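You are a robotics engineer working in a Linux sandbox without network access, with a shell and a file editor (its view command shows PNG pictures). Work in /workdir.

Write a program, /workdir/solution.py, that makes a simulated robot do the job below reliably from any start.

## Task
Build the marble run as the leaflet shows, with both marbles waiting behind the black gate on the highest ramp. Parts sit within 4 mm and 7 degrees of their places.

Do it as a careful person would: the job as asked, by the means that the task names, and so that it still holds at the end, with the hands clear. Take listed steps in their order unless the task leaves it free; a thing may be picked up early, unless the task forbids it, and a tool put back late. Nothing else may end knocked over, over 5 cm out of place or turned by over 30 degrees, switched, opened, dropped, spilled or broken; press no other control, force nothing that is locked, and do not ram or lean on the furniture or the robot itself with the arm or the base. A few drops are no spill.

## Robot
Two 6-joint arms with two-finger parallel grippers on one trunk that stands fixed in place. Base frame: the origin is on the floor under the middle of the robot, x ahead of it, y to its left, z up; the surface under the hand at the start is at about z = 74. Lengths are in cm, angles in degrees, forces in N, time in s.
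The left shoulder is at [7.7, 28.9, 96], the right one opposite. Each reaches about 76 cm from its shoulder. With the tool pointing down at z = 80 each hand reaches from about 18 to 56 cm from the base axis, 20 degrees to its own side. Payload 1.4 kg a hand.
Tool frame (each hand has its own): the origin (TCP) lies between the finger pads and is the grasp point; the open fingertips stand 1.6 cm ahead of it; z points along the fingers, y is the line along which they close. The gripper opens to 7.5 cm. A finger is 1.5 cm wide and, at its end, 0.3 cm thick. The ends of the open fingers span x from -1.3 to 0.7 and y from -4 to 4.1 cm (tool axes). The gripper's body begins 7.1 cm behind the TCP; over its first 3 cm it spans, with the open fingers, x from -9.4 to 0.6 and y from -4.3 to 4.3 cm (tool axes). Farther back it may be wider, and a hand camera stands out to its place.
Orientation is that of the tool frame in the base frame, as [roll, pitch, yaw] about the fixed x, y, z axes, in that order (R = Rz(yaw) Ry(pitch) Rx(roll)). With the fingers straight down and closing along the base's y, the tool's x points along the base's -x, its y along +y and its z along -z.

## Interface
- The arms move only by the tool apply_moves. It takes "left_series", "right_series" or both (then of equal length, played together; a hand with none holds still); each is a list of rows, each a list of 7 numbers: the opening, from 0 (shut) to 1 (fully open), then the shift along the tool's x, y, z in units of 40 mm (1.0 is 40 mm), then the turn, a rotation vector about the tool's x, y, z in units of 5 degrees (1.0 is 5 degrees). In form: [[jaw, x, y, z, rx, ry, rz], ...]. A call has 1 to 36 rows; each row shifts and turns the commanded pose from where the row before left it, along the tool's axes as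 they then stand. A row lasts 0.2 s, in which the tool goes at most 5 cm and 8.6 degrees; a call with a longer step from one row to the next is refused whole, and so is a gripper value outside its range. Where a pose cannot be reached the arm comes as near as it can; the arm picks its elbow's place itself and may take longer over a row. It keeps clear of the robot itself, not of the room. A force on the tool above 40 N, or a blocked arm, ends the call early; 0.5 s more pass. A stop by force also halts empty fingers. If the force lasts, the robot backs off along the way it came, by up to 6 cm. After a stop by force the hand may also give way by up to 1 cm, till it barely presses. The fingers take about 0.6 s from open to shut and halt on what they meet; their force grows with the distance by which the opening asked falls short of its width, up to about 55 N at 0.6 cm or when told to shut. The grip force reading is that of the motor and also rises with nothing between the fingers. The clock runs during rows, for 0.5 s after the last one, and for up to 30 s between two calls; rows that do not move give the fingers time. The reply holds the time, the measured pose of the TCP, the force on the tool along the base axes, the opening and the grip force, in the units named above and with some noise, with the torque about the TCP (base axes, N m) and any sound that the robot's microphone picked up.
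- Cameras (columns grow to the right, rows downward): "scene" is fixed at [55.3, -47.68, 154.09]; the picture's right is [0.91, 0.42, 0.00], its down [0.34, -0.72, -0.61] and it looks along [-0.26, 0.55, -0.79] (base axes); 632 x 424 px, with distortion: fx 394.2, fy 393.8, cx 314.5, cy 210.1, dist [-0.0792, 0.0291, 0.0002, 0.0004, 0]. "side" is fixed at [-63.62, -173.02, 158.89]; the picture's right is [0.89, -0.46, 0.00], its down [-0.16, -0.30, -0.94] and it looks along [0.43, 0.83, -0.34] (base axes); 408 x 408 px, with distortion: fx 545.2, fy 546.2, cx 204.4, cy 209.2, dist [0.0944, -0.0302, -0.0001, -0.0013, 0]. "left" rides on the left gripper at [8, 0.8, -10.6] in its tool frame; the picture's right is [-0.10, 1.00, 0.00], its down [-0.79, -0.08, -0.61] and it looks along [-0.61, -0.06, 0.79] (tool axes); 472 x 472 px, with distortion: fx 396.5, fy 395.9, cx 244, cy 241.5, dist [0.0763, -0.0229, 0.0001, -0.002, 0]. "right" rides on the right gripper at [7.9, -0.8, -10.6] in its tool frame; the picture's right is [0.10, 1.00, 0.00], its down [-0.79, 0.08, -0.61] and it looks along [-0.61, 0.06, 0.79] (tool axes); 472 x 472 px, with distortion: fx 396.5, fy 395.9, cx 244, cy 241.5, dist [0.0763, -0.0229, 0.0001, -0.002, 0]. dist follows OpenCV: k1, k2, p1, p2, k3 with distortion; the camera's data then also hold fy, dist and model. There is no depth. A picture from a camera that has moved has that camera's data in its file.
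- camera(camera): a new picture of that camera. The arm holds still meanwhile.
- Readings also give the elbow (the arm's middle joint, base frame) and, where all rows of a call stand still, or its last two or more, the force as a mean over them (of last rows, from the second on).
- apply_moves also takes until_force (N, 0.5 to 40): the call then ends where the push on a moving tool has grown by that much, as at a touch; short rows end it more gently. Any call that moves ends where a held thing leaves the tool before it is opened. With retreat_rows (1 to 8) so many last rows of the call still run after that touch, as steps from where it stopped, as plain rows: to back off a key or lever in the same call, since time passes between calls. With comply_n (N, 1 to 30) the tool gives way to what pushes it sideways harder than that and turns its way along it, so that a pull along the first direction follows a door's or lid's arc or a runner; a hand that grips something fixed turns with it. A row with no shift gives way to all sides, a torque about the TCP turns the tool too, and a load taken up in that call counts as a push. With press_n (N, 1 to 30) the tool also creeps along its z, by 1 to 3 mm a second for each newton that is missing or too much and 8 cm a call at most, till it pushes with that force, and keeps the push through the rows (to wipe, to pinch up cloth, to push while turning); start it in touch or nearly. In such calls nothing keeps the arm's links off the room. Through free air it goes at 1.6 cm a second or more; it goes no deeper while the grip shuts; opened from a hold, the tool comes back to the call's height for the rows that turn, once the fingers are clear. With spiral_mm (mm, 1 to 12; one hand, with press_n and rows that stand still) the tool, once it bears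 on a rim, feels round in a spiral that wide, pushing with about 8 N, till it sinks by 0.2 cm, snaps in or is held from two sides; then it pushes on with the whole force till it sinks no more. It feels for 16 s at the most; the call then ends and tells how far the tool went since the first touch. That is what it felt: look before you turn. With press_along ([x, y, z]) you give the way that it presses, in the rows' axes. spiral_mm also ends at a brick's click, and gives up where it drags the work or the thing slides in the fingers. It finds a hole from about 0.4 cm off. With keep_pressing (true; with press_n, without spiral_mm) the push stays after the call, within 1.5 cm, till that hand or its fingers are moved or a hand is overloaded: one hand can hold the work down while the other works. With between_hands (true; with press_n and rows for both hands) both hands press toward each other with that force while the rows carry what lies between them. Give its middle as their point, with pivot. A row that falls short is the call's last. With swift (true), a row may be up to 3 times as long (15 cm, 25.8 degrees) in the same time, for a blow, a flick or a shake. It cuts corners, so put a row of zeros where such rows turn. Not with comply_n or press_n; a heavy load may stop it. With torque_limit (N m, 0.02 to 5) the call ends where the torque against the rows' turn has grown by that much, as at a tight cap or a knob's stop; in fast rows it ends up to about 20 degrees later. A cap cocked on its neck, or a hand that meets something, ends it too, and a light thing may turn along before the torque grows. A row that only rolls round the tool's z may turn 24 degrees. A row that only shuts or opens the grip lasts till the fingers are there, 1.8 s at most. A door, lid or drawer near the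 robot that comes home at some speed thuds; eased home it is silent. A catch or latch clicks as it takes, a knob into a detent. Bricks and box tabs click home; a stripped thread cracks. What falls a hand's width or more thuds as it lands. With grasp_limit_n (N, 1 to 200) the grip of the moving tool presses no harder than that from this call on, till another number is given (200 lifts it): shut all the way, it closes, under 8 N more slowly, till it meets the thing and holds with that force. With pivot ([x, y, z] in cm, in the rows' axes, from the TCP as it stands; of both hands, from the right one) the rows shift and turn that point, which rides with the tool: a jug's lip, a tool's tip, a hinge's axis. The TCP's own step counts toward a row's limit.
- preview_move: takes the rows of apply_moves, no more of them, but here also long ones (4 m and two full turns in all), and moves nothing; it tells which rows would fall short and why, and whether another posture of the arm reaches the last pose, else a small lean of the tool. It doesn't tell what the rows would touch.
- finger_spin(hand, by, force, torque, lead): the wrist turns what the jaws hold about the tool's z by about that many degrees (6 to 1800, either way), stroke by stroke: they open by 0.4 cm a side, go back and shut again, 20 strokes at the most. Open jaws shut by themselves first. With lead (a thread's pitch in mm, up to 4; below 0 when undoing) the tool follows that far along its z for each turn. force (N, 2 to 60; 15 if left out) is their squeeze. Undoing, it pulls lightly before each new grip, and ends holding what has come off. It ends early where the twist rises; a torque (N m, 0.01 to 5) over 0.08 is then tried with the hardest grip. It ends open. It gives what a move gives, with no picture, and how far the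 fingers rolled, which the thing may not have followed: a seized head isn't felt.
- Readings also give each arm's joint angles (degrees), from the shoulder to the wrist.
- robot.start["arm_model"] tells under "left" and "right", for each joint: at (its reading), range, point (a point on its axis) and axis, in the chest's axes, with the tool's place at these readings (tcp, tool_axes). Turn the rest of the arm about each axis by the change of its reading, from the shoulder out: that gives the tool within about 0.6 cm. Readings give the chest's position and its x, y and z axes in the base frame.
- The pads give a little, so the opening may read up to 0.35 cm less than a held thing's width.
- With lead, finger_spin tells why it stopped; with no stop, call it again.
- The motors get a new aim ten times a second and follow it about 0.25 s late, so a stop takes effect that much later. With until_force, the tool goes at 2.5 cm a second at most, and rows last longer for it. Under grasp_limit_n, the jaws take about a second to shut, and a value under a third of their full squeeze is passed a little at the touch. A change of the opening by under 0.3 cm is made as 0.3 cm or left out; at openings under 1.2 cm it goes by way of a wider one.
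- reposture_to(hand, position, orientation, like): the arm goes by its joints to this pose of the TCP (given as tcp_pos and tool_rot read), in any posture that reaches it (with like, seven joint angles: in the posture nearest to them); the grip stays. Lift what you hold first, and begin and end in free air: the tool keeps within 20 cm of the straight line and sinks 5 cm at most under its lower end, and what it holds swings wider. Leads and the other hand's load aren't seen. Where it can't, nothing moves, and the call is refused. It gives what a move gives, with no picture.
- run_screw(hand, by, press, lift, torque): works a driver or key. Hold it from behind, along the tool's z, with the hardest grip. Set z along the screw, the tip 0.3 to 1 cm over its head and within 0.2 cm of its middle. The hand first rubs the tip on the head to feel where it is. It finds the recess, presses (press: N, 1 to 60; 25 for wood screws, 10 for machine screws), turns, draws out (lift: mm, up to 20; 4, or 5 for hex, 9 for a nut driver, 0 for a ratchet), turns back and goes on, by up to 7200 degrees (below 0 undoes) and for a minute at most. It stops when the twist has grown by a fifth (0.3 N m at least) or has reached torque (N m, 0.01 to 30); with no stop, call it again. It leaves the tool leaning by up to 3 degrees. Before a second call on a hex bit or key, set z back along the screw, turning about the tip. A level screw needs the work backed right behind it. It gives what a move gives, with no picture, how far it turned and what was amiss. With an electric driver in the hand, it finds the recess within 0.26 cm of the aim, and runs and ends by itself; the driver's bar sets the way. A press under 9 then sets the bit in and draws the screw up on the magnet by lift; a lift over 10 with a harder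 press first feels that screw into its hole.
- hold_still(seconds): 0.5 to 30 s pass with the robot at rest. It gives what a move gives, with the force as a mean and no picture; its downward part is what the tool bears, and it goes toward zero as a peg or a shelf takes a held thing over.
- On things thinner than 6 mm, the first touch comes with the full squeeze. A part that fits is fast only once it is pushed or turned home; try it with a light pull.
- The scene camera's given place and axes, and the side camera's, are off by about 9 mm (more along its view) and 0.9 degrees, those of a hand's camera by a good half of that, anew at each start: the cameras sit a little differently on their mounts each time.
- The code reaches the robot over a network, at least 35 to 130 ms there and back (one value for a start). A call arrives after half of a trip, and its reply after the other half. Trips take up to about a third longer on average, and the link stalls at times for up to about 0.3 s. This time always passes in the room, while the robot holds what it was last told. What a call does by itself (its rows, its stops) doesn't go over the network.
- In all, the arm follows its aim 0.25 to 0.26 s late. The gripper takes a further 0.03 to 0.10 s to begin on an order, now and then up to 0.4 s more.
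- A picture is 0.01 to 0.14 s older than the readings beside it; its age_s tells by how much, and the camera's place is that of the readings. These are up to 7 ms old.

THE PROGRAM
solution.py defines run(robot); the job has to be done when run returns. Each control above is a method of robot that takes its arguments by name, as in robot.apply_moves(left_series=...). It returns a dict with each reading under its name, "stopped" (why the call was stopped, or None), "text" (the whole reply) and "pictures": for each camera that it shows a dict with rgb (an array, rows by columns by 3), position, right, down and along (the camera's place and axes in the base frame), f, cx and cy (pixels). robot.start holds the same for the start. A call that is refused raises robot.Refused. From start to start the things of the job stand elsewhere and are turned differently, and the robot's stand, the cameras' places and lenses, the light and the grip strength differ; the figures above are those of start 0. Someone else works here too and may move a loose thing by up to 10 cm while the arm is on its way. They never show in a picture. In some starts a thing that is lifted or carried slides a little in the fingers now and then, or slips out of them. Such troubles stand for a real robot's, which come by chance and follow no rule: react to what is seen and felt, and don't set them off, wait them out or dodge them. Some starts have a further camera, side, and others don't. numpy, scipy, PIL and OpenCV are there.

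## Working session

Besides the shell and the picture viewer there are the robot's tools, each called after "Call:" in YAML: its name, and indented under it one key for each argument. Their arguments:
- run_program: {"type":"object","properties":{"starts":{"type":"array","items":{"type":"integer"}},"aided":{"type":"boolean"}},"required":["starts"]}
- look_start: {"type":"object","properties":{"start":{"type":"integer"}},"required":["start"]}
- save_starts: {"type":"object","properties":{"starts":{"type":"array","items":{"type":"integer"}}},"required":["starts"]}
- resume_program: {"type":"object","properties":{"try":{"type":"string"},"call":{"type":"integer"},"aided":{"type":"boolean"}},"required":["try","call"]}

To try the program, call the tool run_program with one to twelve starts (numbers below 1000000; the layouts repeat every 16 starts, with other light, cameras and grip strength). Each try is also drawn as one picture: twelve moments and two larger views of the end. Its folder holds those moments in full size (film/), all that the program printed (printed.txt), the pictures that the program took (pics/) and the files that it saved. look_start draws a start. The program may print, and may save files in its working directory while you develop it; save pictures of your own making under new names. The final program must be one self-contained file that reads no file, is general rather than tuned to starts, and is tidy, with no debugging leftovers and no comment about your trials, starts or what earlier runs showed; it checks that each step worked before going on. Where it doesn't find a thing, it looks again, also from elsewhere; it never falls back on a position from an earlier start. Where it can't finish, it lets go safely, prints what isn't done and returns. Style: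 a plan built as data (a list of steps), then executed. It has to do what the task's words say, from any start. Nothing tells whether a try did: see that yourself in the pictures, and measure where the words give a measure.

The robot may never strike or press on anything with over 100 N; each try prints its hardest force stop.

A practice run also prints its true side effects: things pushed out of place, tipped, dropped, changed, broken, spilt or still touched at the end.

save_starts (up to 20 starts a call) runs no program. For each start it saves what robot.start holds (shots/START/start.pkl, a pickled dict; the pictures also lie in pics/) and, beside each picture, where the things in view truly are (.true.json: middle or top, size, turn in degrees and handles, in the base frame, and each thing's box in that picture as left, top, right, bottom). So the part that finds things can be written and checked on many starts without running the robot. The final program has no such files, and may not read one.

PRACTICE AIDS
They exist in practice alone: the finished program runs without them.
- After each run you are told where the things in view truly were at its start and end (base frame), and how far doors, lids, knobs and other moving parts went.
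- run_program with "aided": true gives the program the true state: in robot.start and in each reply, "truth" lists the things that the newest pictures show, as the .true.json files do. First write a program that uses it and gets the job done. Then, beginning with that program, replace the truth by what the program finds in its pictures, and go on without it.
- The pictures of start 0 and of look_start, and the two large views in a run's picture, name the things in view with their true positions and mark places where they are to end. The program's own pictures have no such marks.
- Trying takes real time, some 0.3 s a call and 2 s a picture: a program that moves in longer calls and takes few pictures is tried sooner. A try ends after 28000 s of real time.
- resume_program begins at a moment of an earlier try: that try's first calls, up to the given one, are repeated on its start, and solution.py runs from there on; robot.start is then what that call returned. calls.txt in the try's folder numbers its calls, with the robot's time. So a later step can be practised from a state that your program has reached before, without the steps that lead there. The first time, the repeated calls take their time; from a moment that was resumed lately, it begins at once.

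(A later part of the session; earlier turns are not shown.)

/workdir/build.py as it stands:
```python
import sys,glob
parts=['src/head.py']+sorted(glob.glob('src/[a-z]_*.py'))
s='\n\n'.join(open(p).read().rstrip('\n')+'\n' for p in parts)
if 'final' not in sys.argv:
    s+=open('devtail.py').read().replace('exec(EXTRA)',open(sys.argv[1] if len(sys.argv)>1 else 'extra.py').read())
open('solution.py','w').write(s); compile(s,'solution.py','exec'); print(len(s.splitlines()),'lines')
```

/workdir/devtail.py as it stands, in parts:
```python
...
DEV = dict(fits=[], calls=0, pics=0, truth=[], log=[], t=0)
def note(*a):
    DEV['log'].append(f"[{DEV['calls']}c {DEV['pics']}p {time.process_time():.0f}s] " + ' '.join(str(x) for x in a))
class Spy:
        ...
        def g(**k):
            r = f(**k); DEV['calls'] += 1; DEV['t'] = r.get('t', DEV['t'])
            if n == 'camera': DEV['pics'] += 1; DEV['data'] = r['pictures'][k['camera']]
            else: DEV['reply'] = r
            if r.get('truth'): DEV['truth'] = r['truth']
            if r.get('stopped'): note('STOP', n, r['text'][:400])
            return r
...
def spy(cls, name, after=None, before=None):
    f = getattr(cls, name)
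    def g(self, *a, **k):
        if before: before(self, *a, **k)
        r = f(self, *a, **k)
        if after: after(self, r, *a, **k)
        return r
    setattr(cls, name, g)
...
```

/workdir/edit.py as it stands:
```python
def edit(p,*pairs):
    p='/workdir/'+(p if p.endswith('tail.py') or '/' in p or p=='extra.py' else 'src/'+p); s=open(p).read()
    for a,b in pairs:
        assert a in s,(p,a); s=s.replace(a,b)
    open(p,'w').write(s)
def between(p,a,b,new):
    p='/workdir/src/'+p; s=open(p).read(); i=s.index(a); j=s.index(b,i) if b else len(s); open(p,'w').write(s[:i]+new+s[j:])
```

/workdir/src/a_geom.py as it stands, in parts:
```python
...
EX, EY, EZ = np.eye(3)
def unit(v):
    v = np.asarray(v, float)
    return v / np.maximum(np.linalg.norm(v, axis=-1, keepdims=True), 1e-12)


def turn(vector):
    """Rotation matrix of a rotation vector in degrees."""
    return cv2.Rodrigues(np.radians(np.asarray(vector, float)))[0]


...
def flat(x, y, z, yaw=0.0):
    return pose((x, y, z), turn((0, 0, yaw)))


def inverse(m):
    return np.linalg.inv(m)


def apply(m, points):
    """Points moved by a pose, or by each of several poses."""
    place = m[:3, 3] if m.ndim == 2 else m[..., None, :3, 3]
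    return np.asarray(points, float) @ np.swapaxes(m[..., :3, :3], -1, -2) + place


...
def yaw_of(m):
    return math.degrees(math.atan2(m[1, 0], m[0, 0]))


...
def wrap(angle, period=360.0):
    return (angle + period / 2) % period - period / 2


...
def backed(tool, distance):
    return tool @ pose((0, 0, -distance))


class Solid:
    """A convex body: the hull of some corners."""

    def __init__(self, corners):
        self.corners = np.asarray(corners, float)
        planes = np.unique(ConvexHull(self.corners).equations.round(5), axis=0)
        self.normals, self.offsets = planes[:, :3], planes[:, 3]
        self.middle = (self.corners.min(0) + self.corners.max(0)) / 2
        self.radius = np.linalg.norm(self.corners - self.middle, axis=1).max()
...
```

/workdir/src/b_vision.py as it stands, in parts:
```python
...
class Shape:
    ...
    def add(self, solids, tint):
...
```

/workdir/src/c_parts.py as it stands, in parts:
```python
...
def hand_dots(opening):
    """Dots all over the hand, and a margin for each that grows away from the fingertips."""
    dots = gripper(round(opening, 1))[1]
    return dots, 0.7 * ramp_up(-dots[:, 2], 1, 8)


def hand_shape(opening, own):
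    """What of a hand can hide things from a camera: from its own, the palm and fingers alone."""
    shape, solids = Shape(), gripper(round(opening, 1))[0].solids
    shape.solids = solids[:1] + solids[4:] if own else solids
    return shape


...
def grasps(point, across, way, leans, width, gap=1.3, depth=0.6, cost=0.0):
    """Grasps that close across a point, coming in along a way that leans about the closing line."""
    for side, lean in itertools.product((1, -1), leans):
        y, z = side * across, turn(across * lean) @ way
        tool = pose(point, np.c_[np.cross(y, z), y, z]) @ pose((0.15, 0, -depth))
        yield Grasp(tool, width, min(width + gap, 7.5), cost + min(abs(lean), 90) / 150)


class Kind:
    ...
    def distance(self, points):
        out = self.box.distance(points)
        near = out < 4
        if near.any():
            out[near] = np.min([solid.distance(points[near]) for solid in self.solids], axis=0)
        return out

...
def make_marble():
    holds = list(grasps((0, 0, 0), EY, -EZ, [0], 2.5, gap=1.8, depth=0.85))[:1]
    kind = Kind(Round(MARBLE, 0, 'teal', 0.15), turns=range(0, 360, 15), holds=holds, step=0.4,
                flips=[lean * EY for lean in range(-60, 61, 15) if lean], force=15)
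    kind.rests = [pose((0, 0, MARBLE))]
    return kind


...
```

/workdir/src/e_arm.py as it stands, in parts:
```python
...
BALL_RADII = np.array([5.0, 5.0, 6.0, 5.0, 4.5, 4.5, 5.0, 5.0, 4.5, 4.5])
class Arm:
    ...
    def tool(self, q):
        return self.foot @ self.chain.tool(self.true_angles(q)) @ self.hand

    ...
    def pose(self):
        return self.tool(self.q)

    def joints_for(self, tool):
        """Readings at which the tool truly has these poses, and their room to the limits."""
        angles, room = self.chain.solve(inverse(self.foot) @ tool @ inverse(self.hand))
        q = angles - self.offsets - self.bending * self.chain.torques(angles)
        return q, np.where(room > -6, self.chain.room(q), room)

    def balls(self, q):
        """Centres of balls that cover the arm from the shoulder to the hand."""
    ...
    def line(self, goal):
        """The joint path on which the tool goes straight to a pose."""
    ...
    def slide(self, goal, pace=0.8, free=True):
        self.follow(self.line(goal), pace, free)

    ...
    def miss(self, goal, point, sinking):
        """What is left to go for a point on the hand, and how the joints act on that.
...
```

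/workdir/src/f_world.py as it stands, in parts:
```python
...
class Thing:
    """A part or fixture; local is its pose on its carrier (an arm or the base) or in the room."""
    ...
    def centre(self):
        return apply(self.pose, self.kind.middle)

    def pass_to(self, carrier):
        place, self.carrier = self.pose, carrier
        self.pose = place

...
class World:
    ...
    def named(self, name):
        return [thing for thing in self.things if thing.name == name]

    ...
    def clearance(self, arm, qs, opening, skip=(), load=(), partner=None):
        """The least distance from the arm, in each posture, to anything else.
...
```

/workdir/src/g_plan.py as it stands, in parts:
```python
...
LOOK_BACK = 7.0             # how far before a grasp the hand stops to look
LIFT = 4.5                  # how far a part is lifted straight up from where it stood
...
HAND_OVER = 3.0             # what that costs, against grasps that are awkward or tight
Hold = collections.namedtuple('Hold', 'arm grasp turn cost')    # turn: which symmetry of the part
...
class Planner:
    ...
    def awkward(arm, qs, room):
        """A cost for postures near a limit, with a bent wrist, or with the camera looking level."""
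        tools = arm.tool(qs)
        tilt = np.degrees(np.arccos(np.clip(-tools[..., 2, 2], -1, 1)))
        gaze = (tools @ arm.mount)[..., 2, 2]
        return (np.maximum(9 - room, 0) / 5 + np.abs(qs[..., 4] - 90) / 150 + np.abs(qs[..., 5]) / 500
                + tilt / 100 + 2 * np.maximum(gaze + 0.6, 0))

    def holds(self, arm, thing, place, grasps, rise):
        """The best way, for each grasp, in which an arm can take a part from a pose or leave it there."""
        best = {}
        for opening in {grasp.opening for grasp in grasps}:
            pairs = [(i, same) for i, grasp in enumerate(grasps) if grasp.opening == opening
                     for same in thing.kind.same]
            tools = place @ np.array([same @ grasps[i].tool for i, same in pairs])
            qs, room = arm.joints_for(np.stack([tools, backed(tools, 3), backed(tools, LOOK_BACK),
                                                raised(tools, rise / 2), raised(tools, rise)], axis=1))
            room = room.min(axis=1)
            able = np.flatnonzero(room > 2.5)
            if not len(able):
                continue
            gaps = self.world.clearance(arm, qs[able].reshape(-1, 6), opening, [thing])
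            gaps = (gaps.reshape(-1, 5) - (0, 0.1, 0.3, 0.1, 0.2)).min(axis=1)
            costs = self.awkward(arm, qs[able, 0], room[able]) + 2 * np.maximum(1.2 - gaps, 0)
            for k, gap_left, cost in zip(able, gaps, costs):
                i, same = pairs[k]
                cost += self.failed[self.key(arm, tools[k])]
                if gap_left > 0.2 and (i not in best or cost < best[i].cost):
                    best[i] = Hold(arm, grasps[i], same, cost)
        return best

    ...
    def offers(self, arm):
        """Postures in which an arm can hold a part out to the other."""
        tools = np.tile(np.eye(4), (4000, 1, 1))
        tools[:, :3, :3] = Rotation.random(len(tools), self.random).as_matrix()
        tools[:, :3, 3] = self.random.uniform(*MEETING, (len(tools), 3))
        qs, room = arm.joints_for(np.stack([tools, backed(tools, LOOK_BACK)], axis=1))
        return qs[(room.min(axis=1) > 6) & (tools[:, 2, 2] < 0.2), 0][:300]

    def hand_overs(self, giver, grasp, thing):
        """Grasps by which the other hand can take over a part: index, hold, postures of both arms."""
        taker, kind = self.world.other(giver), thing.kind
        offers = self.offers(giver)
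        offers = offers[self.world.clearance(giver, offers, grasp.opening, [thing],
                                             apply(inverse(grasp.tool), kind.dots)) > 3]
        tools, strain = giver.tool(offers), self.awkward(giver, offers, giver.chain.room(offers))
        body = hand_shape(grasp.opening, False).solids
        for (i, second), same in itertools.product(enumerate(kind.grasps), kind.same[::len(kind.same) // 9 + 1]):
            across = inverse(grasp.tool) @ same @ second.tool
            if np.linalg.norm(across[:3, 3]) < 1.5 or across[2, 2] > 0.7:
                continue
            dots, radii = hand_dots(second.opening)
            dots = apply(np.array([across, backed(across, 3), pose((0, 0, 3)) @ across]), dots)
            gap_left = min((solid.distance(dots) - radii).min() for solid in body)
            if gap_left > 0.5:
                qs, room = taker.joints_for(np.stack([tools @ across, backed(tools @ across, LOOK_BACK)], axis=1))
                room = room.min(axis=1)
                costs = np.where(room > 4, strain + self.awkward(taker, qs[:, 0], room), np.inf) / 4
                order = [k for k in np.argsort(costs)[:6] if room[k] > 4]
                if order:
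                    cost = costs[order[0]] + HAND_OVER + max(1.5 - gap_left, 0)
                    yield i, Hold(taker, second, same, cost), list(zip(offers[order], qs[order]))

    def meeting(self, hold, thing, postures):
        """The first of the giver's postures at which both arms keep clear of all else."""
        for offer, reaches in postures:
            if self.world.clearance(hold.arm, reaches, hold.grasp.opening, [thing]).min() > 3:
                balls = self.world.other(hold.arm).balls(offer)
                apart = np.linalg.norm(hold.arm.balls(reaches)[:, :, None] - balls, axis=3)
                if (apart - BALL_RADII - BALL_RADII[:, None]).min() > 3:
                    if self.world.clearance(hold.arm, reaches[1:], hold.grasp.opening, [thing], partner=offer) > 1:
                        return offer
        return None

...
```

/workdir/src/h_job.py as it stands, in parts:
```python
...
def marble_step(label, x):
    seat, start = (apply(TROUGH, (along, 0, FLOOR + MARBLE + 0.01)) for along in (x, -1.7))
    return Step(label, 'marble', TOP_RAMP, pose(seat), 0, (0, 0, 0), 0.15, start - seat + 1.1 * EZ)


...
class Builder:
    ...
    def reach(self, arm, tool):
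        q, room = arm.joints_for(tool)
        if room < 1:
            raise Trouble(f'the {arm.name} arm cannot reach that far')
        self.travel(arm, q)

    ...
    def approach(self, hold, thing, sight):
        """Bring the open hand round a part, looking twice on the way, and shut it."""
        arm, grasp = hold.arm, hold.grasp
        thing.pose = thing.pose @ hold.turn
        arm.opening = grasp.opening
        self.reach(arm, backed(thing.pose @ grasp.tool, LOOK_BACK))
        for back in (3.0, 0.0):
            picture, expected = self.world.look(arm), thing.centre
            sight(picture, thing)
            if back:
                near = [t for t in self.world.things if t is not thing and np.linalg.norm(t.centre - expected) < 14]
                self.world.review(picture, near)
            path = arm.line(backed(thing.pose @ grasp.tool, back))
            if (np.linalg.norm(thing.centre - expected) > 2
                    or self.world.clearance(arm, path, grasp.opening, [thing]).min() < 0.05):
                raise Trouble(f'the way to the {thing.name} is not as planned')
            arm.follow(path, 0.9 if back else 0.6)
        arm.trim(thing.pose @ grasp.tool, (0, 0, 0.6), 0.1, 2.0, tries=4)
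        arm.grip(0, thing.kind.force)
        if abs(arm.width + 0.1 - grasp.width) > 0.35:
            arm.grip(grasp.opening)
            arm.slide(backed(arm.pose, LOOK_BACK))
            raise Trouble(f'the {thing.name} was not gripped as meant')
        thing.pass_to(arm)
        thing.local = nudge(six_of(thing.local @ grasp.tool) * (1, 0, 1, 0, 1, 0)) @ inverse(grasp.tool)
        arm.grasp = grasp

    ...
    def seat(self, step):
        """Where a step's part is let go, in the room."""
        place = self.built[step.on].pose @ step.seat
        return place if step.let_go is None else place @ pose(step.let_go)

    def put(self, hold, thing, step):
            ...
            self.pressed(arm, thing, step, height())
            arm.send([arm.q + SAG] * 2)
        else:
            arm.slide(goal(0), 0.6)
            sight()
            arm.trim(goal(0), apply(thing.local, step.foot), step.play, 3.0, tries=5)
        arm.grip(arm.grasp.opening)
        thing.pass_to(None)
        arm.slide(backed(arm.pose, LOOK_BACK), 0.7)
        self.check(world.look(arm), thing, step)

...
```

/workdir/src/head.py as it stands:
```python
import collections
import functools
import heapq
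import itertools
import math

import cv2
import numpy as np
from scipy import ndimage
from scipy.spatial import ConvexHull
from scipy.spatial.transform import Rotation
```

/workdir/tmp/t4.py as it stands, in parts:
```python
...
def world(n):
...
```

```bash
    def __init__(s,n): s.start=start(n)
    def reposture_to(s,**k): return s.start
NAMES={'marble run base':'base','marble run leaflet':'leaflet','catch cup':'cup','wooden ramp':'ramp','start gate':'gate','glass marble':'marble'}
def world(n):
    b=Builder(Fake(n)); w=b.world; T=truth(n)
    for m in range(n+16,100,16):
        if os.path.exists(f'/workdir/shots/{m}'): T+=[t for t in truth(m) if not any(t['centre']==u['centre'] for u in T)]
    for t in T:
        name=NAMES.get(t['name'],t['name']); k=w.kinds[name]
        rest=min(k.rests,key=lambda r:abs(tilt_of(r)-t['tilt'])) if name in PARTS else np.eye(4)
        P=flat(0,0,0,t['yaw'])@rest; P[:3,3]+=np.array(t['centre'])-apply(P,k.middle); th=Thing(name,k,P); th.doubt=0.3; w.things.append(th)
    for a in w.arms: a.q=b.parks[a]; a.calibrated=True
    b.built['base']=w.named('base')[0]
    return b
if __name__=='__main__':
  for n in map(int,sys.argv[1:]):
    b=world(n); w=b.world; print('\nstart',n,b.lost(),end=': ')
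    for step in PLAN:
        t0=time.time(); things=[t for t in w.named(step.part) if t not in b.built.values()]
        if not things: print('none',step.label,end=''); break
        for thing in sorted(things,key=lambda t:-abs(t.centre[1])):
            acts=b.planner.route(thing,b.seat(step),step.depth+3)
            if acts: break
        print(step.part[:3],'FAIL' if not acts else '>'.join(f"{h.arm.name[0].upper()}{h.cost:.1f}" for v,h,_ in acts)+f"g{acts[-1][1].grasp.cost:.1f}",f'{time.time()-t0:.0f}s',end=' | ',flush=True)
        thing.pose=b.built[step.on].pose@step.seat; thing.pass_to(b.built['base']); b.built[step.label]=thing
EOF
(timeout 550 python3 tmp/t4.py 0 1 2 3 > tmp/o1.txt 2>&1 & timeout 550 python3 tmp/t4.py 14 12 13 15 > tmp/o2.txt 2>&1; wait); cat tmp/o1.txt tmp/o2.txt
```

```text
start 0 []: cup R1.0>R1.0g0.0 1s | blu R1.0>R0.2g0.0 1s | ram L0.6>L0.2g1.3 0s | gre R1.6>R1.0g0.2 1s | ram L0.1>L0.4g0.0 0s | yel R0.3>R0.5g0.1 1s | ram L0.9>R3.4>R2.0g0.3 25s | red R0.4>R0.5g0.1 1s | ram L0.1>R3.9>R1.5g1.6 7s | gat R0.0>L3.5>R3.5>R1.7g1.0 15s | mar R1.0>R2.1g0.0 0s | mar R1.4>R3.2g0.0 0s | 
start 1 ['marble']: cup R1.1>R1.6g0.0 2s | blu R1.5>R1.3g0.2 1s | ram L0.4>L0.1g0.1 0s | gre R1.6>R0.8g0.2 1s | ram FAIL 86s | yel R0.2>R0.0g0.0 0s | ram L0.7>L0.1g0.1 0s | red R0.4>R0.4g0.1 0s | ram L0.2>L1.1g0.0 0s | gat R0.6>R0.6g0.1 0s | mar R0.9>R2.7g0.0 0s | mar L1.8>L2.2g0.0 1s | 
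start 2 []: cup R1.3>R1.4g0.1 1s | blu R1.4>R1.0g0.3 1s | ram L0.4>L0.2g0.0 0s | gre R1.6>R0.8g0.2 0s | ram L0.4>L0.1g0.1 0s | yel R0.7>R0.9g0.2 0s | ram FAIL 51s | red R0.4>R0.4g0.1 0s | ram L0.7>L0.4g0.1 0s | gat R0.6>R1.0g0.9 0s | mar R0.9>R2.0g0.0 0s | mar R1.4>R2.4g0.0 1s | 
start 3 ['marble', 'gate', 'ramp']: cup R2.7>R2.8g0.3 2s | blu R1.2>L3.9>L1.3g0.2 4s | ram L2.4>L0.8g0.2 0s | gre R1.7>R2.3g0.3 0s | ram L0.2>R4.2>R2.4g1.6 13s | yel R0.7>R1.6g0.2 0s | ram L2.0>L0.8g0.2 0s | red R1.2>R2.3g0.3 0s | ram R3.0>R1.8g0.8 8s | gat R1.9>L3.6>R4.1>R3.3g0.5 14s | mar R0.9>R4.2g0.0 0s | mar L2.7>L2.7g0.0 0s | 
start 14 ['blue post', 'green post']: cup L2.0>L2.1g0.2 2s | blu R2.0>R1.4g0.2 0s | ram L1.3>R4.3>R0.8g0.2 1s | gre R1.9>R0.8g0.2 1s | ram L0.5>L0.1g0.1 0s | yel R0.8>R1.2g0.2 0s | ram L0.2>L0.3g0.0 0s | red R1.8>R1.7g0.3 0s | ram L0.6>L0.7g0.1 0s | gat R2.2>R2.0g1.1 4s | mar R1.4>R3.5g0.0 1s | mar L1.5>L2.7g0.0 1s | 
start 12 ['blue post', 'ramp']: cup R1.4>R0.9g0.0 1s | blu R1.8>R1.6g0.2 1s | ram L2.3>L0.0g0.0 1s | gre R1.5>R0.9g0.2 1s | ram L1.7>L1.1g0.1 1s | yel R0.1>R0.2g0.1 1s | ram R0.2>R2.3g1.4 60s | red R0.1>R0.2g0.1 1s | ram L2.1>L1.7g0.7 6s | gat R0.3>R1.0g0.1 0s | mar R1.0>R1.9g0.0 1s | mar FAIL 1s | 
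start 13 []: cup R1.0>R0.9g0.0 1s | blu R2.0>R1.0g0.2 1s | ram L0.6>L0.5g0.1 0s | gre R1.5>R1.0g0.2 0s | ram L0.2>L0.4g0.0 0s | yel R0.4>R0.5g0.1 1s | ram L0.4>L0.2g0.1 0s | red R0.3>R0.5g0.1 0s | ram L0.2>R3.8>R1.4g1.7 12s | gat R1.1>R2.0g0.2 0s | mar R0.9>R2.1g0.0 0s | mar R1.4>R3.0g0.0 0s | 
start 15 []: cup R1.4>R1.6g0.1 1s | blu R1.5>R1.4g0.2 0s | ram L0.6>L1.4g1.3 4s | gre R1.5>R0.9g0.2 1s | ram L0.4>L0.2g0.5 0s | yel R0.3>R0.7g0.1 1s | ram L1.0>R3.4>R1.8g0.3 14s | red R0.8>R0.8g0.2 0s | ram FAIL 32s | gat R1.6>R1.7g1.1 0s | mar R0.9>R2.0g0.0 0s | mar FAIL 1s | 
```

```bash
cd /workdir; cat > tmp/t5.py <<'EOF'
import sys; sys.path.insert(0,'/workdir/tmp')
from t4 import *
def upto(n,label):
    b=world(n); w=b.world
    for step in PLAN:
        things=sorted([t for t in w.named(step.part) if t not in b.built.values()],key=lambda t:-abs(t.centre[1]))
        if not things: things=[Thing(step.part,w.kinds[step.part],flat(40,-30,75))]; w.things+=things
        thing=things[0]
        if label in step.label: return b,thing,step
        thing.pose=b.built[step.on].pose@step.seat; thing.pass_to(b.built['base']); b.built[step.label]=thing
def desc(g): return f"p{g.tool[:3,3].round(1)} z{g.tool[:3,2].round(1)} x{g.tool[:3,0].round(1)} w{g.width}"
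if __name__=='__main__':
  for a in sys.argv[1:]:
    n,label=a.split(':'); b,thing,step=upto(int(n),label); seat=b.seat(step); print('==',a,seat[:3,3],round(yaw_of(seat)),'from',thing.pose[:3,3],round(yaw_of(thing.pose)))
    for nm,pl,rise in (('end',seat,step.depth+3),('start',thing.pose,LIFT)):
      for arm in b.world.arms:
        H=b.planner.holds(arm,thing,pl,thing.kind.grasps,rise); print(' ',nm,arm.name,len(H))
        for h in sorted(H.values(),key=lambda h:h.cost+h.grasp.cost)[:3]:
            q,room=arm.joints_for(pl@h.turn@h.grasp.tool); print('      ',f'{h.cost:.1f}+{h.grasp.cost:.1f}',desc(h.grasp),q.round(0),'gap %.1f'%b.world.clearance(arm,q[None],h.grasp.opening,[thing])[0])
EOF
python3 tmp/t5.py "1:on the green" "2:on the yellow" "15:on the red" 0:gate 15:second
```

```text
== 1:on the green [41.62 -2.89 81.9 ] 46 from [38.8  27.2  75.15] -90
  end right 28
       0.1+0.1 p[-0.3  0.   3.8] z[ 0.2  0.  -1. ] x[-1.   0.  -0.2] w3.8 [38. 43. 73. 54. 89. -8.] gap 1.5
       0.4+0.1 p[-0.3  0.   3.7] z[ 0.3  0.  -0.9] x[-0.9  0.  -0.3] w3.8 [37. 33. 89. 37. 87. -9.] gap 1.5
       0.1+0.5 p[-1.9  0.   4. ] z[ 0.2  0.  -1. ] x[-1.   0.  -0.2] w3.8 [37. 39. 79. 52. 88. -9.] gap 1.5
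  end left 0
  start right 0
  start left 66
       0.2+0.0 p[-0.2  0.   3.8] z[ 0.  0. -1.] x[-1.  0.  0.] w3.8 [ 12.  28. 116.  36.  90. -78.] gap 1.2
       0.3+0.1 p[-0.   0.   3.8] z[-0.2  0.  -1. ] x[-1.   0.   0.2] w3.8 [ 17.  31. 114.  38. 100. -73.] gap 1.2
       0.4+0.1 p[0.3 0.  3.8] z[-0.2  0.  -1. ] x[ 1.   0.  -0.2] w3.8 [  3.  26. 118.  37. 100.  93.] gap 1.2
== 2:on the yellow [48.89  0.39 85.5 ] 63 from [47.17 28.1  75.15] -93
  end right 20
       0.9+0.2 p[-0.4  0.   3.7] z[ 0.5  0.  -0.9] x[-0.9  0.  -0.5] w3.8 [ 33.  43.  68.  43.  75. -27.] gap 1.5
       0.9+0.6 p[-2.   0.   3.9] z[ 0.5  0.  -0.9] x[-0.9  0.  -0.5] w3.8 [ 32.  39.  73.  41.  75. -28.] gap 1.5
       0.9+0.7 p[1.2 0.  3.4] z[ 0.5  0.  -0.9] x[-0.9  0.  -0.5] w3.8 [ 34.  47.  62.  45.  76. -26.] gap 1.5
  end left 0
  start right 0
  start left 55
       0.2+0.0 p[-0.2  0.   3.8] z[ 0.  0. -1.] x[-1.  0.  0.] w3.8 [  9.  42.  92.  46.  90. -84.] gap 1.2
       0.4+0.1 p[-0.   0.   3.8] z[-0.2  0.  -1. ] x[-1.   0.   0.2] w3.8 [ 13.  44.  91.  47. 100. -80.] gap 1.2
       0.4+0.1 p[0.3 0.  3.8] z[-0.2  0.  -1. ] x[ 1.   0.  -0.2] w3.8 [  1.  41.  93.  46. 100.  88.] gap 1.2
== 15:on the red [52.58 -4.55 89.1 ] 99 from [33.93 20.22 75.15] -77
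  end right 0
  end left 14
       2.0+0.3 p[0.6 0.  3.5] z[-0.8  0.  -0.6] x[ 0.6  0.  -0.8] w3.8 [ 28.  48.  59.  38.  52. -40.] gap 1.5
       2.0+0.8 p[2.2 0.  3.3] z[-0.8  0.  -0.6] x[ 0.6  0.  -0.8] w3.8 [ 27.  45.  63.  37.  52. -42.] gap 1.5
       2.4+0.4 p[0.6 0.  3.4] z[-0.9  0.  -0.5] x[ 0.5  0.  -0.9] w3.8 [ 26.  42.  74.  18.  45. -35.] gap 1.5
  start right 2
       2.1+1.5 p[-4.3  0.   4.3] z[-0.6  0.  -0.8] x[ 0.8  0.  -0.6] w3.8 [ 59.  69.  45.  35.  63. -37.] gap 2.5
       2.6+1.5 p[-4.2  0.   4.2] z[-0.8  0.  -0.6] x[ 0.6  0.  -0.8] w3.8 [ 57.  62.  64.  15.  56. -34.] gap 2.4
  start left 54
       0.1+0.0 p[-0.2  0.   3.8] z[ 0.  0. -1.] x[-1.  0.  0.] w3.8 [ 26.  25. 120.  34.  90. -51.] gap 1.5
       0.2+0.1 p[-0.   0.   3.8] z[-0.2  0.  -1. ] x[-1.   0.   0.2] w3.8 [ 30.  32. 113.  42.  97. -47.] gap 1.5
       0.3+0.1 p[-0.3  0.   3.8] z[ 0.2  0.  -1. ] x[-1.   0.  -0.2] w3.8 [ 21.  20. 127.  27.  82. -55.] gap 1.5
== 0:gate [47.41 -0.88 91.44] 86 from [ 31.5  -30.5   74.85] -93
  end right 14
       1.7+1.0 p[0.  0.4 3.4] z[ 0.  -0.5 -0.9] x[ 0.   0.9 -0.5] w0.4 [ 39.  40.  59.  58. 110.  39.] gap 0.9
       1.7+1.0 p[ 0.  -0.4  3.4] z[ 0.   0.5 -0.9] x[ 0.  -0.9 -0.5] w0.4 [ 39.  40.  59.  58. 110.  39.] gap 0.9
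       1.8+1.1 p[0.  0.5 3.4] z[ 0.  -0.6 -0.8] x[ 0.   0.8 -0.6] w0.4 [ 41.  32.  76.  42. 117.  38.] gap 1.0
  end left 22
       1.5+0.2 p[-0.3  0.   4.1] z[ 0.5  0.  -0.9] x[0.9 0.  0.5] w2.4 [ 24.  42.  64.  64.  62. 112.] gap 1.1
       1.5+0.2 p[0.3 0.  4.1] z[-0.5  0.  -0.9] x[-0.9  0.   0.5] w2.4 [ 24.  42.  64.  64.  62. 112.] gap 1.1
       1.6+0.3 p[-0.5  0.   4. ] z[ 0.6  0.  -0.8] x[0.8 0.  0.6] w2.4 [ 21.  39.  73.  54.  52. 112.] gap 1.1
  start right 30
       0.2+0.0 p[-0.2  0.   4.1] z[ 0.  0. -1.] x[-1.  0.  0.] w2.4 [  8.  15. 136.  29.  90. -79.] gap 1.7
       0.2+0.0 p[0.2 0.  4.1] z[ 0.  0. -1.] x[1. 0. 0.] w2.4 [  8.  15. 136.  29.  90. -79.] gap 1.7
       0.3+0.1 p[0.  0.  4.1] z[-0.2  0.  -1. ] x[-1.   0.   0.2] w2.4 [ 15.  19. 134.  30. 100. -72.] gap 1.7
  start left 0
== 15:second [52.85 -6.23 94.44] 99 from [ 45.6 -20.1  75.2] 151
  end right 0
  end left 1
       4.3+0.0 p[-0.2  0.   0.8] z[ 0.  0. -1.] x[-1.  0.  0.] w2.5 [ 28.  44.  67.  23.  46. -34.] gap 0.2
  start right 1
       1.4+0.0 p[-0.2  0.   0.8] z[ 0.  0. -1.] x[-1.  0.  0.] w2.5 [13. 52. 80. 48. 90. 12.] gap 0.5
  start left 0
```

```bash
cd /workdir; python3 - <<'EOF'
from edit import *
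edit('a_geom.py',('''class Solid:''','''def withdrawn(tool, distance):
    """The tool moved away from what is between its fingers: halfway between back and up."""
    way = unit(tool[..., 2, :3] * (1, 0, 1) - 1.01 * EZ)
    out = np.array(tool)
    out[..., :3, 3] += distance * (tool[..., :3, :3] @ way[..., None])[..., 0]
    return out


class Solid:'''))
edit('g_plan.py',("np.stack([tools, backed(tools, 3), backed(tools, LOOK_BACK),\n","np.stack([tools, withdrawn(tools, 3), withdrawn(tools, LOOK_BACK),\n"))
between('g_plan.py','    def hand_overs(','    def meeting(','''    def hand_overs(self, giver, grasp, thing, wanted):
        """Those of the wanted grasps by which the other hand can take over: index, hold, postures."""
        taker, kind = self.world.other(giver), thing.kind
        offers = self.offers(giver)
        tools, strain = giver.tool(offers), self.awkward(giver, offers, giver.chain.room(offers))
        body = hand_shape(grasp.opening, False).solids[::-1]
        for i, same in itertools.product(wanted, kind.same[::len(kind.same) // 40 + 1]):
            second = kind.grasps[i]
            across = inverse(grasp.tool) @ same @ second.tool
            dots, radii = hand_dots(second.opening)
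            dots = apply(np.array([across, backed(across, 3), pose((0, 0, 3)) @ across]), dots)
            gap_left = np.inf
            for solid in body:
                gap_left = min(gap_left, (solid.distance(dots) - radii).min())
                if gap_left < 0.4:
                    break
            else:
                qs, room = taker.joints_for(np.stack([tools @ across, backed(tools @ across, LOOK_BACK)], axis=1))
                room = room.min(axis=1)
                costs = np.where(room > 4, strain + self.awkward(taker, qs[:, 0], room), np.inf) / 4
                order = [k for k in np.argsort(costs)[:12] if room[k] > 4]
                if order:
                    cost = costs[order[0]] + HAND_OVER + max(1.5 - gap_left, 0)
                    yield i, Hold(taker, second, same, cost), list(zip(offers[order], qs[order]))

''')
between('g_plan.py','    def meeting(',None,'''    def meeting(self, first, hold, thing, postures):
        """The first of the giver's postures at which both arms keep clear of all else."""
        clearance, load = self.world.clearance, apply(inverse(first.grasp.tool), thing.kind.dots)
        for offer, reaches in postures:
            apart = np.linalg.norm(hold.arm.balls(reaches)[:, :, None] - first.arm.balls(offer), axis=3)
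            if ((apart - BALL_RADII - BALL_RADII[:, None]).min() > 2
                    and clearance(first.arm, offer[None], first.grasp.opening, [thing], load) > 3
                    and clearance(hold.arm, reaches, hold.grasp.opening, [thing]).min() > 3
                    and clearance(hold.arm, reaches[1:], hold.grasp.opening, [thing], partner=offer) > 1):
                return offer
        return None

    def route(self, thing, seat, rise):
        """The cheapest actions that bring a part to its seat: (verb, hold, the giver's posture)."""
        kind, queue, count = thing.kind, [], itertools.count()
        ends = {arm: self.holds(arm, thing, seat, kind.grasps, rise) for arm in self.world.arms}
        least = {arm: min((end.cost + end.grasp.cost for end in found.values()), default=np.inf)
                 for arm, found in ends.items()}

        def push(estimate, *entry):
            if estimate < np.inf:
                heapq.heappush(queue, (estimate, next(count), *entry))

        def reached(cost, hold, end, actions):
            if end:
                push(cost + end.cost + end.grasp.cost, 'done', cost, end, [*actions, ('put', end, None)], None)
            push(cost + HAND_OVER + 0.5 + least[self.world.other(hold.arm)], 'once', cost, hold, actions, None)
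            if len(actions) < 2:
                push(cost + 2 * HAND_OVER + 3 + least[hold.arm], 'twice', cost, hold, actions, None)

        if thing.carrier in self.world.arms:
            arm = thing.carrier
            grasp = arm.grasp._replace(tool=inverse(thing.local))
            reached(0, Hold(arm, grasp, None, 0), self.holds(arm, thing, seat, [grasp], rise).get(0), [])
        else:
            for arm in self.world.arms:
                for i, hold in self.holds(arm, thing, thing.pose, kind.grasps, LIFT).items():
                    reached(hold.cost + 0.5 * hold.grasp.cost, hold, ends[arm].get(i), [('take', hold, None)])
        effort, passed = 0, set()
        while queue and effort < 30000:
            _, _, verb, cost, hold, actions, extra = heapq.heappop(queue)
            other = self.world.other(hold.arm)
            if verb == 'done':
                return actions
            if verb == 'pass':
                first, i, postures = extra
                offer = None if (hold.arm, i) in passed else self.meeting(first, hold, thing, postures)
                if offer is not None:
                    passed.add((hold.arm, i))
                    reached(cost, hold, ends[hold.arm].get(i), [*actions, ('pass', hold, offer)])
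            else:
                wanted = ends[other] if verb == 'once' else range(len(kind.grasps))
                effort += len(wanted)
                for i, second, postures in self.hand_overs(hold.arm, hold.grasp, thing, wanted):
                    end = ends[other].get(i)
                    rest = end.cost + end.grasp.cost if end else HAND_OVER + least[hold.arm]
                    push(cost + second.cost + rest, 'pass', cost + second.cost, second, actions, (hold, i, postures))
        return None
''')
edit('g_plan.py',("(4000, 1, 1)","(12000, 1, 1)"),("0][:300]","0][:600]"))
edit('h_job.py',("(x, -1.7))","(x, -2.0))"),("start - seat + 1.1 * EZ","start - seat + 1.4 * EZ"),
("        self.reach(arm, backed(thing.pose @ grasp.tool, LOOK_BACK))","        away = backed if thing.carrier else withdrawn\n        self.reach(arm, away(thing.pose @ grasp.tool, LOOK_BACK))"),
("path = arm.line(backed(thing.pose","path = arm.line(away(thing.pose"),
("            arm.slide(backed(arm.pose, LOOK_BACK))","            arm.slide(away(arm.pose, LOOK_BACK))"),
("arm.slide(backed(arm.pose, LOOK_BACK), 0.7)","arm.slide(withdrawn(arm.pose, LOOK_BACK), 0.7)"))
edit('c_parts.py',("2.5, gap=1.8, depth=0.85","2.5, gap=1.6, depth=0.85"))
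EOF
(timeout 550 python3 tmp/t4.py 0 1 2 3 4 5 6 7 > tmp/o1.txt 2>&1 & timeout 550 python3 tmp/t4.py 8 9 10 11 14 12 13 15 > tmp/o2.txt 2>&1; wait); cat tmp/o1.txt tmp/o2.txt
```

```text
start 0 []: cup R1.0>R1.0g0.0 1s | blu R1.0>R0.2g0.0 1s | ram L0.6>L0.2g1.3 0s | gre R1.6>R1.0g0.2 1s | ram L0.1>L0.4g0.0 0s | yel R0.3>R0.5g0.1 1s | ram L1.2>R3.4>R0.5g0.6 3s | red R0.4>R0.5g0.1 1s | ram L0.1>R4.0>R1.5g1.6 2s | gat R2.4>R2.0g1.0 1s | mar R1.0>R2.1g0.0 0s | mar R1.4>R2.8g0.0 1s | 
start 1 ['marble']: cup R1.1>R1.6g0.0 2s | blu R1.5>R1.3g0.2 1s | ram L0.4>L0.1g0.1 0s | gre R1.6>R0.8g0.2 1s | ram L0.5>R3.6>R2.6g1.7 2s | yel R0.2>R0.0g0.0 1s | ram L0.7>L0.1g0.1 1s | red R0.4>R0.4g0.1 1s | ram L0.2>L1.1g0.0 0s | gat R0.6>R0.6g0.1 0s | mar R0.9>R2.6g0.0 1s | mar L1.8>L1.6g0.0 1s | 
start 2 []: cup R1.3>R1.4g0.1 1s | blu R1.4>R1.0g0.3 0s | ram L0.4>L0.2g0.0 0s | gre R1.6>R0.8g0.2 1s | ram L0.4>L0.1g0.1 0s | yel R0.7>R0.9g0.2 0s | ram L0.3>R3.7>R2.8g1.7 2s | red R0.4>R0.4g0.1 1s | ram L0.7>L0.4g0.1 0s | gat R0.6>R1.0g0.9 0s | mar R0.9>R1.8g0.0 1s | mar R1.4>R1.9g0.0 1s | 
start 3 ['marble', 'gate', 'ramp']: cup R2.7>R2.8g0.3 2s | blu R1.2>L4.2>L1.3g0.2 2s | ram L2.4>L0.8g0.2 1s | gre R1.7>R2.3g0.3 0s | ram L0.4>R3.5>R3.3g1.7 2s | yel R0.7>R1.6g0.2 0s | ram L2.0>L0.8g0.2 0s | red R1.2>R2.3g0.3 0s | ram R3.0>R1.8g0.8 1s | gat R0.8>L3.8>R4.6>R3.3g0.5 3s | mar R0.9>R4.2g0.0 1s | mar L2.7>L2.1g0.0 0s | 
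start 4 []: cup R1.4>R1.4g0.1 1s | blu R1.9>R0.9g0.2 1s | ram L1.1>R3.4>R0.4g1.3 3s | gre R1.5>R0.8g0.2 1s | ram L1.3>L0.2g0.5 0s | yel R0.1>R0.2g0.1 1s | ram L1.6>L0.6g0.1 0s | red R0.3>R0.4g0.1 0s | ram L0.2>R3.7>L3.5>L1.4g0.3 2s | gat R1.2>R1.5g1.0 0s | mar R0.9>R2.0g0.0 0s | mar R0.9>R2.6g0.0 0s | 
start 5 []: cup R1.0>R1.1g0.0 2s | blu R3.6>R2.7g0.3 8s | ram L0.2>L0.0g0.0 0s | gre R1.8>R0.8g0.2 1s | ram L0.3>L0.2g0.0 1s | yel R0.0>R0.0g0.0 1s | ram L0.3>L0.2g0.1 0s | red R0.2>R0.1g0.1 0s | ram L0.2>L0.6g0.0 0s | gat R0.6>R0.5g0.1 0s | mar R1.0>R2.2g0.0 1s | mar L1.4>L1.5g0.0 1s | 
start 6 []: cup R1.5>R0.9g0.0 1s | blu R1.6>R1.3g0.2 1s | ram L0.6>L0.3g0.1 0s | gre R1.5>R0.8g0.2 1s | ram L0.2>L0.2g0.0 0s | yel R0.4>R0.3g0.1 0s | ram L0.7>L1.1g0.6 0s | red R0.3>R0.4g0.1 0s | ram L0.8>R4.5>R2.2g1.6 1s | gat R0.6>R0.8g0.1 0s | mar R1.4>R2.1g0.0 0s | mar R1.5>R2.1g0.0 1s | 
start 7 []: cup R1.4>R1.4g0.1 1s | blu R1.8>R1.5g0.2 0s | ram L1.5>L0.8g0.2 0s | gre R1.5>R0.9g0.2 1s | ram L2.0>L0.7g0.1 0s | yel R0.1>R0.0g0.0 0s | ram L0.8>L0.7g0.1 0s | red R0.1>R0.5g0.1 1s | ram L1.6>L0.4g0.1 0s | gat R0.5>R0.8g0.2 0s | mar R1.3>R2.1g0.0 0s | mar R1.0>R2.7g0.0 0s | 
start 8 []: cup R1.3>R1.4g0.1 2s | blu R0.1>R0.3g0.0 1s | ram L0.2>L0.1g0.0 0s | gre R1.6>R1.0g0.2 1s | ram L0.6>L0.1g0.1 1s | yel R0.8>R0.9g0.2 1s | ram L1.7>L0.8g1.4 0s | red R0.6>R0.5g0.1 1s | ram L0.6>L0.4g0.1 0s | gat R0.5>R1.7g0.1 0s | mar R0.9>R1.9g0.0 1s | mar R1.4>R1.9g0.0 1s | 
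start 9 []: cup R1.3>R1.5g0.1 1s | blu R2.5>R1.4g0.2 1s | ram L0.2>L0.2g0.0 0s | gre R1.7>R0.8g0.2 1s | ram L0.2>L0.0g0.0 0s | yel R0.1>R0.1g0.1 1s | ram L0.4>L0.2g0.0 0s | red R0.9>R0.8g0.2 1s | ram L0.3>L0.2g0.1 0s | gat R0.1>L4.2>R3.6>R1.4g1.0 3s | mar R1.0>R2.0g0.0 0s | mar L1.5>L2.3g0.0 0s | 
start 10 []: cup R1.4>R0.9g0.0 1s | blu R0.1>R0.1g0.0 0s | ram L0.3>L0.1g0.0 0s | gre R1.5>R0.9g0.2 1s | ram L0.4>L0.1g0.1 1s | yel R0.1>R0.1g0.0 1s | ram L0.4>R3.5>R2.4g1.6 2s | red R0.1>R0.2g0.1 0s | ram L0.6>L0.5g0.5 0s | gat R0.3>R0.8g0.1 0s | mar R1.4>R1.3g0.0 0s | mar R1.5>R1.5g0.0 0s | 
start 11 []: cup R1.3>R1.4g0.1 1s | blu R0.4>R0.2g0.0 0s | ram L1.9>L0.5g0.1 0s | gre R1.5>R0.9g0.2 1s | ram L0.6>L0.3g0.1 0s | yel R0.4>R0.5g0.1 1s | ram L1.9>L1.0g0.5 1s | red R0.3>R0.5g0.1 1s | ram L0.3>R3.6>R3.4g1.7 2s | gat R1.1>R1.5g0.2 0s | mar R0.9>R2.1g0.0 0s | mar R1.4>R2.2g0.0 0s | 
start 14 ['blue post', 'green post']: cup L2.0>L2.1g0.2 1s | blu R2.0>R1.4g0.2 1s | ram L1.3>R3.7>R1.7g0.3 0s | gre R1.9>R0.8g0.2 1s | ram L0.5>L0.1g0.1 0s | yel R0.8>R1.2g0.2 1s | ram L0.2>L0.3g0.0 1s | red R1.8>R1.7g0.3 1s | ram L0.6>L0.7g0.1 0s | gat R2.2>R2.0g1.1 1s | mar R1.4>R3.0g0.0 0s | mar L1.5>L2.5g0.0 1s | 
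start 12 ['blue post', 'ramp']: cup R1.4>R0.9g0.0 2s | blu R2.0>R1.2g0.2 1s | ram L2.3>L0.0g0.0 1s | gre R1.5>R0.9g0.2 1s | ram L1.7>L1.1g0.1 0s | yel R0.1>R0.2g0.1 1s | ram L0.3>R3.8>L3.5>L0.9g0.2 5s | red R0.1>R0.2g0.1 1s | ram L2.0>L1.8g0.7 1s | gat R0.3>R1.2g0.1 0s | mar R1.0>R1.6g0.0 1s | mar FAIL 1s | 
start 13 []: cup R1.0>R0.9g0.0 1s | blu R2.0>R1.0g0.2 0s | ram L0.6>L0.5g0.1 0s | gre R1.5>R1.0g0.2 1s | ram L0.2>L0.4g0.0 0s | yel R0.4>R0.5g0.1 1s | ram L0.4>L0.2g0.1 0s | red R0.3>R0.5g0.1 1s | ram L0.3>R3.9>R1.4g1.7 2s | gat R1.1>R2.8g0.2 0s | mar R0.9>R2.1g0.0 0s | mar R1.4>R2.2g0.0 0s | 
start 15 []: cup R1.4>R1.7g0.1 1s | blu R1.5>R1.4g0.2 1s | ram L0.6>L1.4g1.3 0s | gre R1.5>R0.9g0.2 1s | ram L0.4>L0.2g0.5 0s | yel R0.3>R0.7g0.1 1s | ram L1.2>R3.4>R0.9g0.7 2s | red R0.8>R0.8g0.2 0s | ram L0.1>R3.8>L3.5>L2.0g0.3 3s | gat R1.6>R1.7g1.1 0s | mar R0.9>R2.3g0.0 0s | mar R1.4>R2.9g0.0 1s | 
```

```bash
cd /workdir; cat > extra.py <<'EOF'
def F(arm): return np.array(DEV['reply'][arm.name + '_wrist_force'])
def tr(name, near):
    T = [t for t in DEV['truth'] if name.split()[-1] in t['name'].split() and name.split()[0] in t['name'] and 'board' not in t['name'] and (name != 'marble' or 'glass' in t['name'])]
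    return min(T, key=lambda t: np.linalg.norm(near - t['centre']), default=None)
def rel(thing):
    b = tr('base', thing.centre); t = tr(thing.name, thing.centre)
    if not b or not t: return 'no truth'
    B = flat(*b['centre'][:2], 77, b['yaw']); mine = DEV['world'].named('base')[0].pose
    return f"true on base {apply(inverse(B), t['centre'])} yaw {wrap(t['yaw'] - b['yaw']):.0f} tilt {t['tilt']} mine {apply(inverse(mine), thing.centre)} base {b['centre'][:2]} {b['yaw']}"
spy(Builder, 'work', None, lambda b, s: note('WORK', s.label))
spy(Planner, 'route', lambda p, r, t, *a: note('route', t.name, t.centre, r and [(v, h.arm.name, round(h.cost, 1), h.grasp.tool[:3, 3].round(1).tolist(), h.grasp.tool[:3, 2].round(1).tolist()) for v, h, o in r]))
spy(Builder, 'pressed', lambda b, r, arm, t, s, h: note('  height %.2f' % h, 'F', F(arm), 'band', arm.aim - arm.q))
spy(Builder, 'checked', lambda b, r, s, f, off: note('  CHECK', s.label, '%.2f/%d' % (f.match, f.count), off, rel(list(f.poses)[0])))
spy(Builder, 'sight_build', lambda b, f, *a: note('  build %.2f/%d' % (f.match, f.count), f.x, 'sd', np.sqrt(np.diag(f.cover))[:3]))
spy(Builder, 'sight_held', lambda b, f, p, t: note('  held %.2f/%d' % (f.match, f.count), f.x, 'sd', np.sqrt(np.diag(f.cover))[[0, 2, 4]]))
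spy(Builder, 'sight_loose', lambda b, f, p, t: note('  loose', t.name, t.centre, '%.2f/%d' % (DEV['shots'][p.n]['fits'][-1]['match'], DEV['shots'][p.n]['fits'][-1]['count']), DEV['shots'][p.n]['fits'][-1]['x']))
def _t0(a, g, p, n, s, sinking=False, **k): DEV['c0'] = DEV['calls']; DEV['m0'] = a.miss(g, p, sinking)[0]
spy(Arm, 'trim', lambda a, r, g, p, n, s, sinking=False, **k: note('  trim', r, DEV['calls'] - DEV['c0'], DEV['m0'], '->', a.miss(g, p, sinking)[0]), _t0)
spy(Arm, 'grip', lambda a, r, o, *f: note('  grip', o, a.width))
spy(Arm, 'follow', lambda a, r, p, *x, **k: np.abs(a.q - p[-1]).max() > 0.6 and note('  follow', a.name, a.q - p[-1]))
EOF
python3 build.py
```

```text
2116 lines
```

Call:
run_program:
  starts: [0]
  aided: true

```text
start 0: the program ran to its end; ended at 182 s after 52 calls; force stops 0; side effects: mr cup is still touched; picture: runs/012_start0/film.png
truly, at the start (base frame, cm): marble run base middle [41.3, -2.3, 75.5], turned -94.0 degrees; catch cup middle [31.9, -22.5, 76.3], turned -93.0 degrees; red post middle [45.4, -22.8, 83.2], turned -93.0 degrees; wooden ramp middle [24.0, 22.4, 78.4], turned -71.0 degrees; yellow post middle [45.0, -30.3, 81.4], turned -93.0 degrees; wooden ramp middle [30.1, 24.5, 78.4], turned -71.0 degrees; green post middle [39.4, -22.4, 79.6], turned -93.0 degrees; wooden ramp middle [36.1, 26.6, 78.4], turned -71.0 degrees; blue post middle [35.7, -30.2, 77.8], turned 119.0 degrees; wooden ramp middle [43.7, 23.7, 78.1], turned -68.0 degrees; start gate middle [31.5, -30.5, 76.7], turned -93.0 degrees; glass marble middle [21.9, -11.6, 75.2], turned 93.0 degrees; glass marble middle [24.3, -28.1, 76.3], turned -93.0 degrees; ramp board middle [32.3, 25.3, 75.6], turned -71.0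 degrees; post board middle [34.2, -26.2, 75.1], turned -93.0 degrees; marble run leaflet middle [66.9, 4.3, 87.3], turned -95.0 degrees
truly, at the end (base frame, cm): marble run base middle [41.3, -2.3, 75.5], turned -94.0 degrees; catch cup middle [47.4, -8.7, 78.7], turned -126.0 degrees; red post middle [45.4, -22.8, 83.2], turned -93.0 degrees; wooden ramp middle [24.0, 22.4, 78.4], turned -71.0 degrees; yellow post middle [45.0, -30.3, 81.4], turned -93.0 degrees; wooden ramp middle [30.1, 24.5, 78.4], turned -71.0 degrees; green post middle [39.4, -22.4, 79.6], turned -93.0 degrees; wooden ramp middle [36.1, 26.6, 78.4], turned -71.0 degrees; blue post middle [35.7, -30.2, 77.8], turned 119.0 degrees; wooden ramp middle [43.7, 23.7, 78.1], turned -68.0 degrees; start gate middle [31.5, -30.5, 76.7], turned -93.0 degrees; glass marble middle [21.9, -11.6, 75.2], turned 93.0 degrees; glass marble middle [24.3, -28.1, 76.3], turned -93.0 degrees; post board middle [34.2, -26.2, 75.1], turned -93.0 degrees; marble run leaflet middle [66.9, 4.3, 87.3], turned -95.0 degrees; ramp board middle [32.3, 25.3, 75.6], turned -71.0 degrees
tion.py", line 2064, in g
    r = f(self, *a, **k)
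  File "solution.py", line 2029, in work
    self.put(hold, thing, step)
    ~~~~~~~~^^^^^^^^^^^^^^^^^^^
  File "solution.py", line 1961, in put
    self.enter(arm, thing, step, goal, height, sight)
    ~~~~~~~~~~^^^^^^^^^^^^^^^^^^^^^^^^^^^^^^^^^^^^^^^
  File "solution.py", line 1985, in enter
    sight()
    ~~~~~^^
  File "solution.py", line 1955, in sight
    self.sight_build(picture, support)
    ~~~~~~~~~~~~~~~~^^^^^^^^^^^^^^^^^^
  File "solution.py", line 2064, in g
    r = f(self, *a, **k)
  File "solution.py", line 1863, in sight_build
    raise Trouble('the base is not where it was')
<run_path>.Trouble: the base is not where it was

[52c 18p 68s] end, robot time 181.6
```

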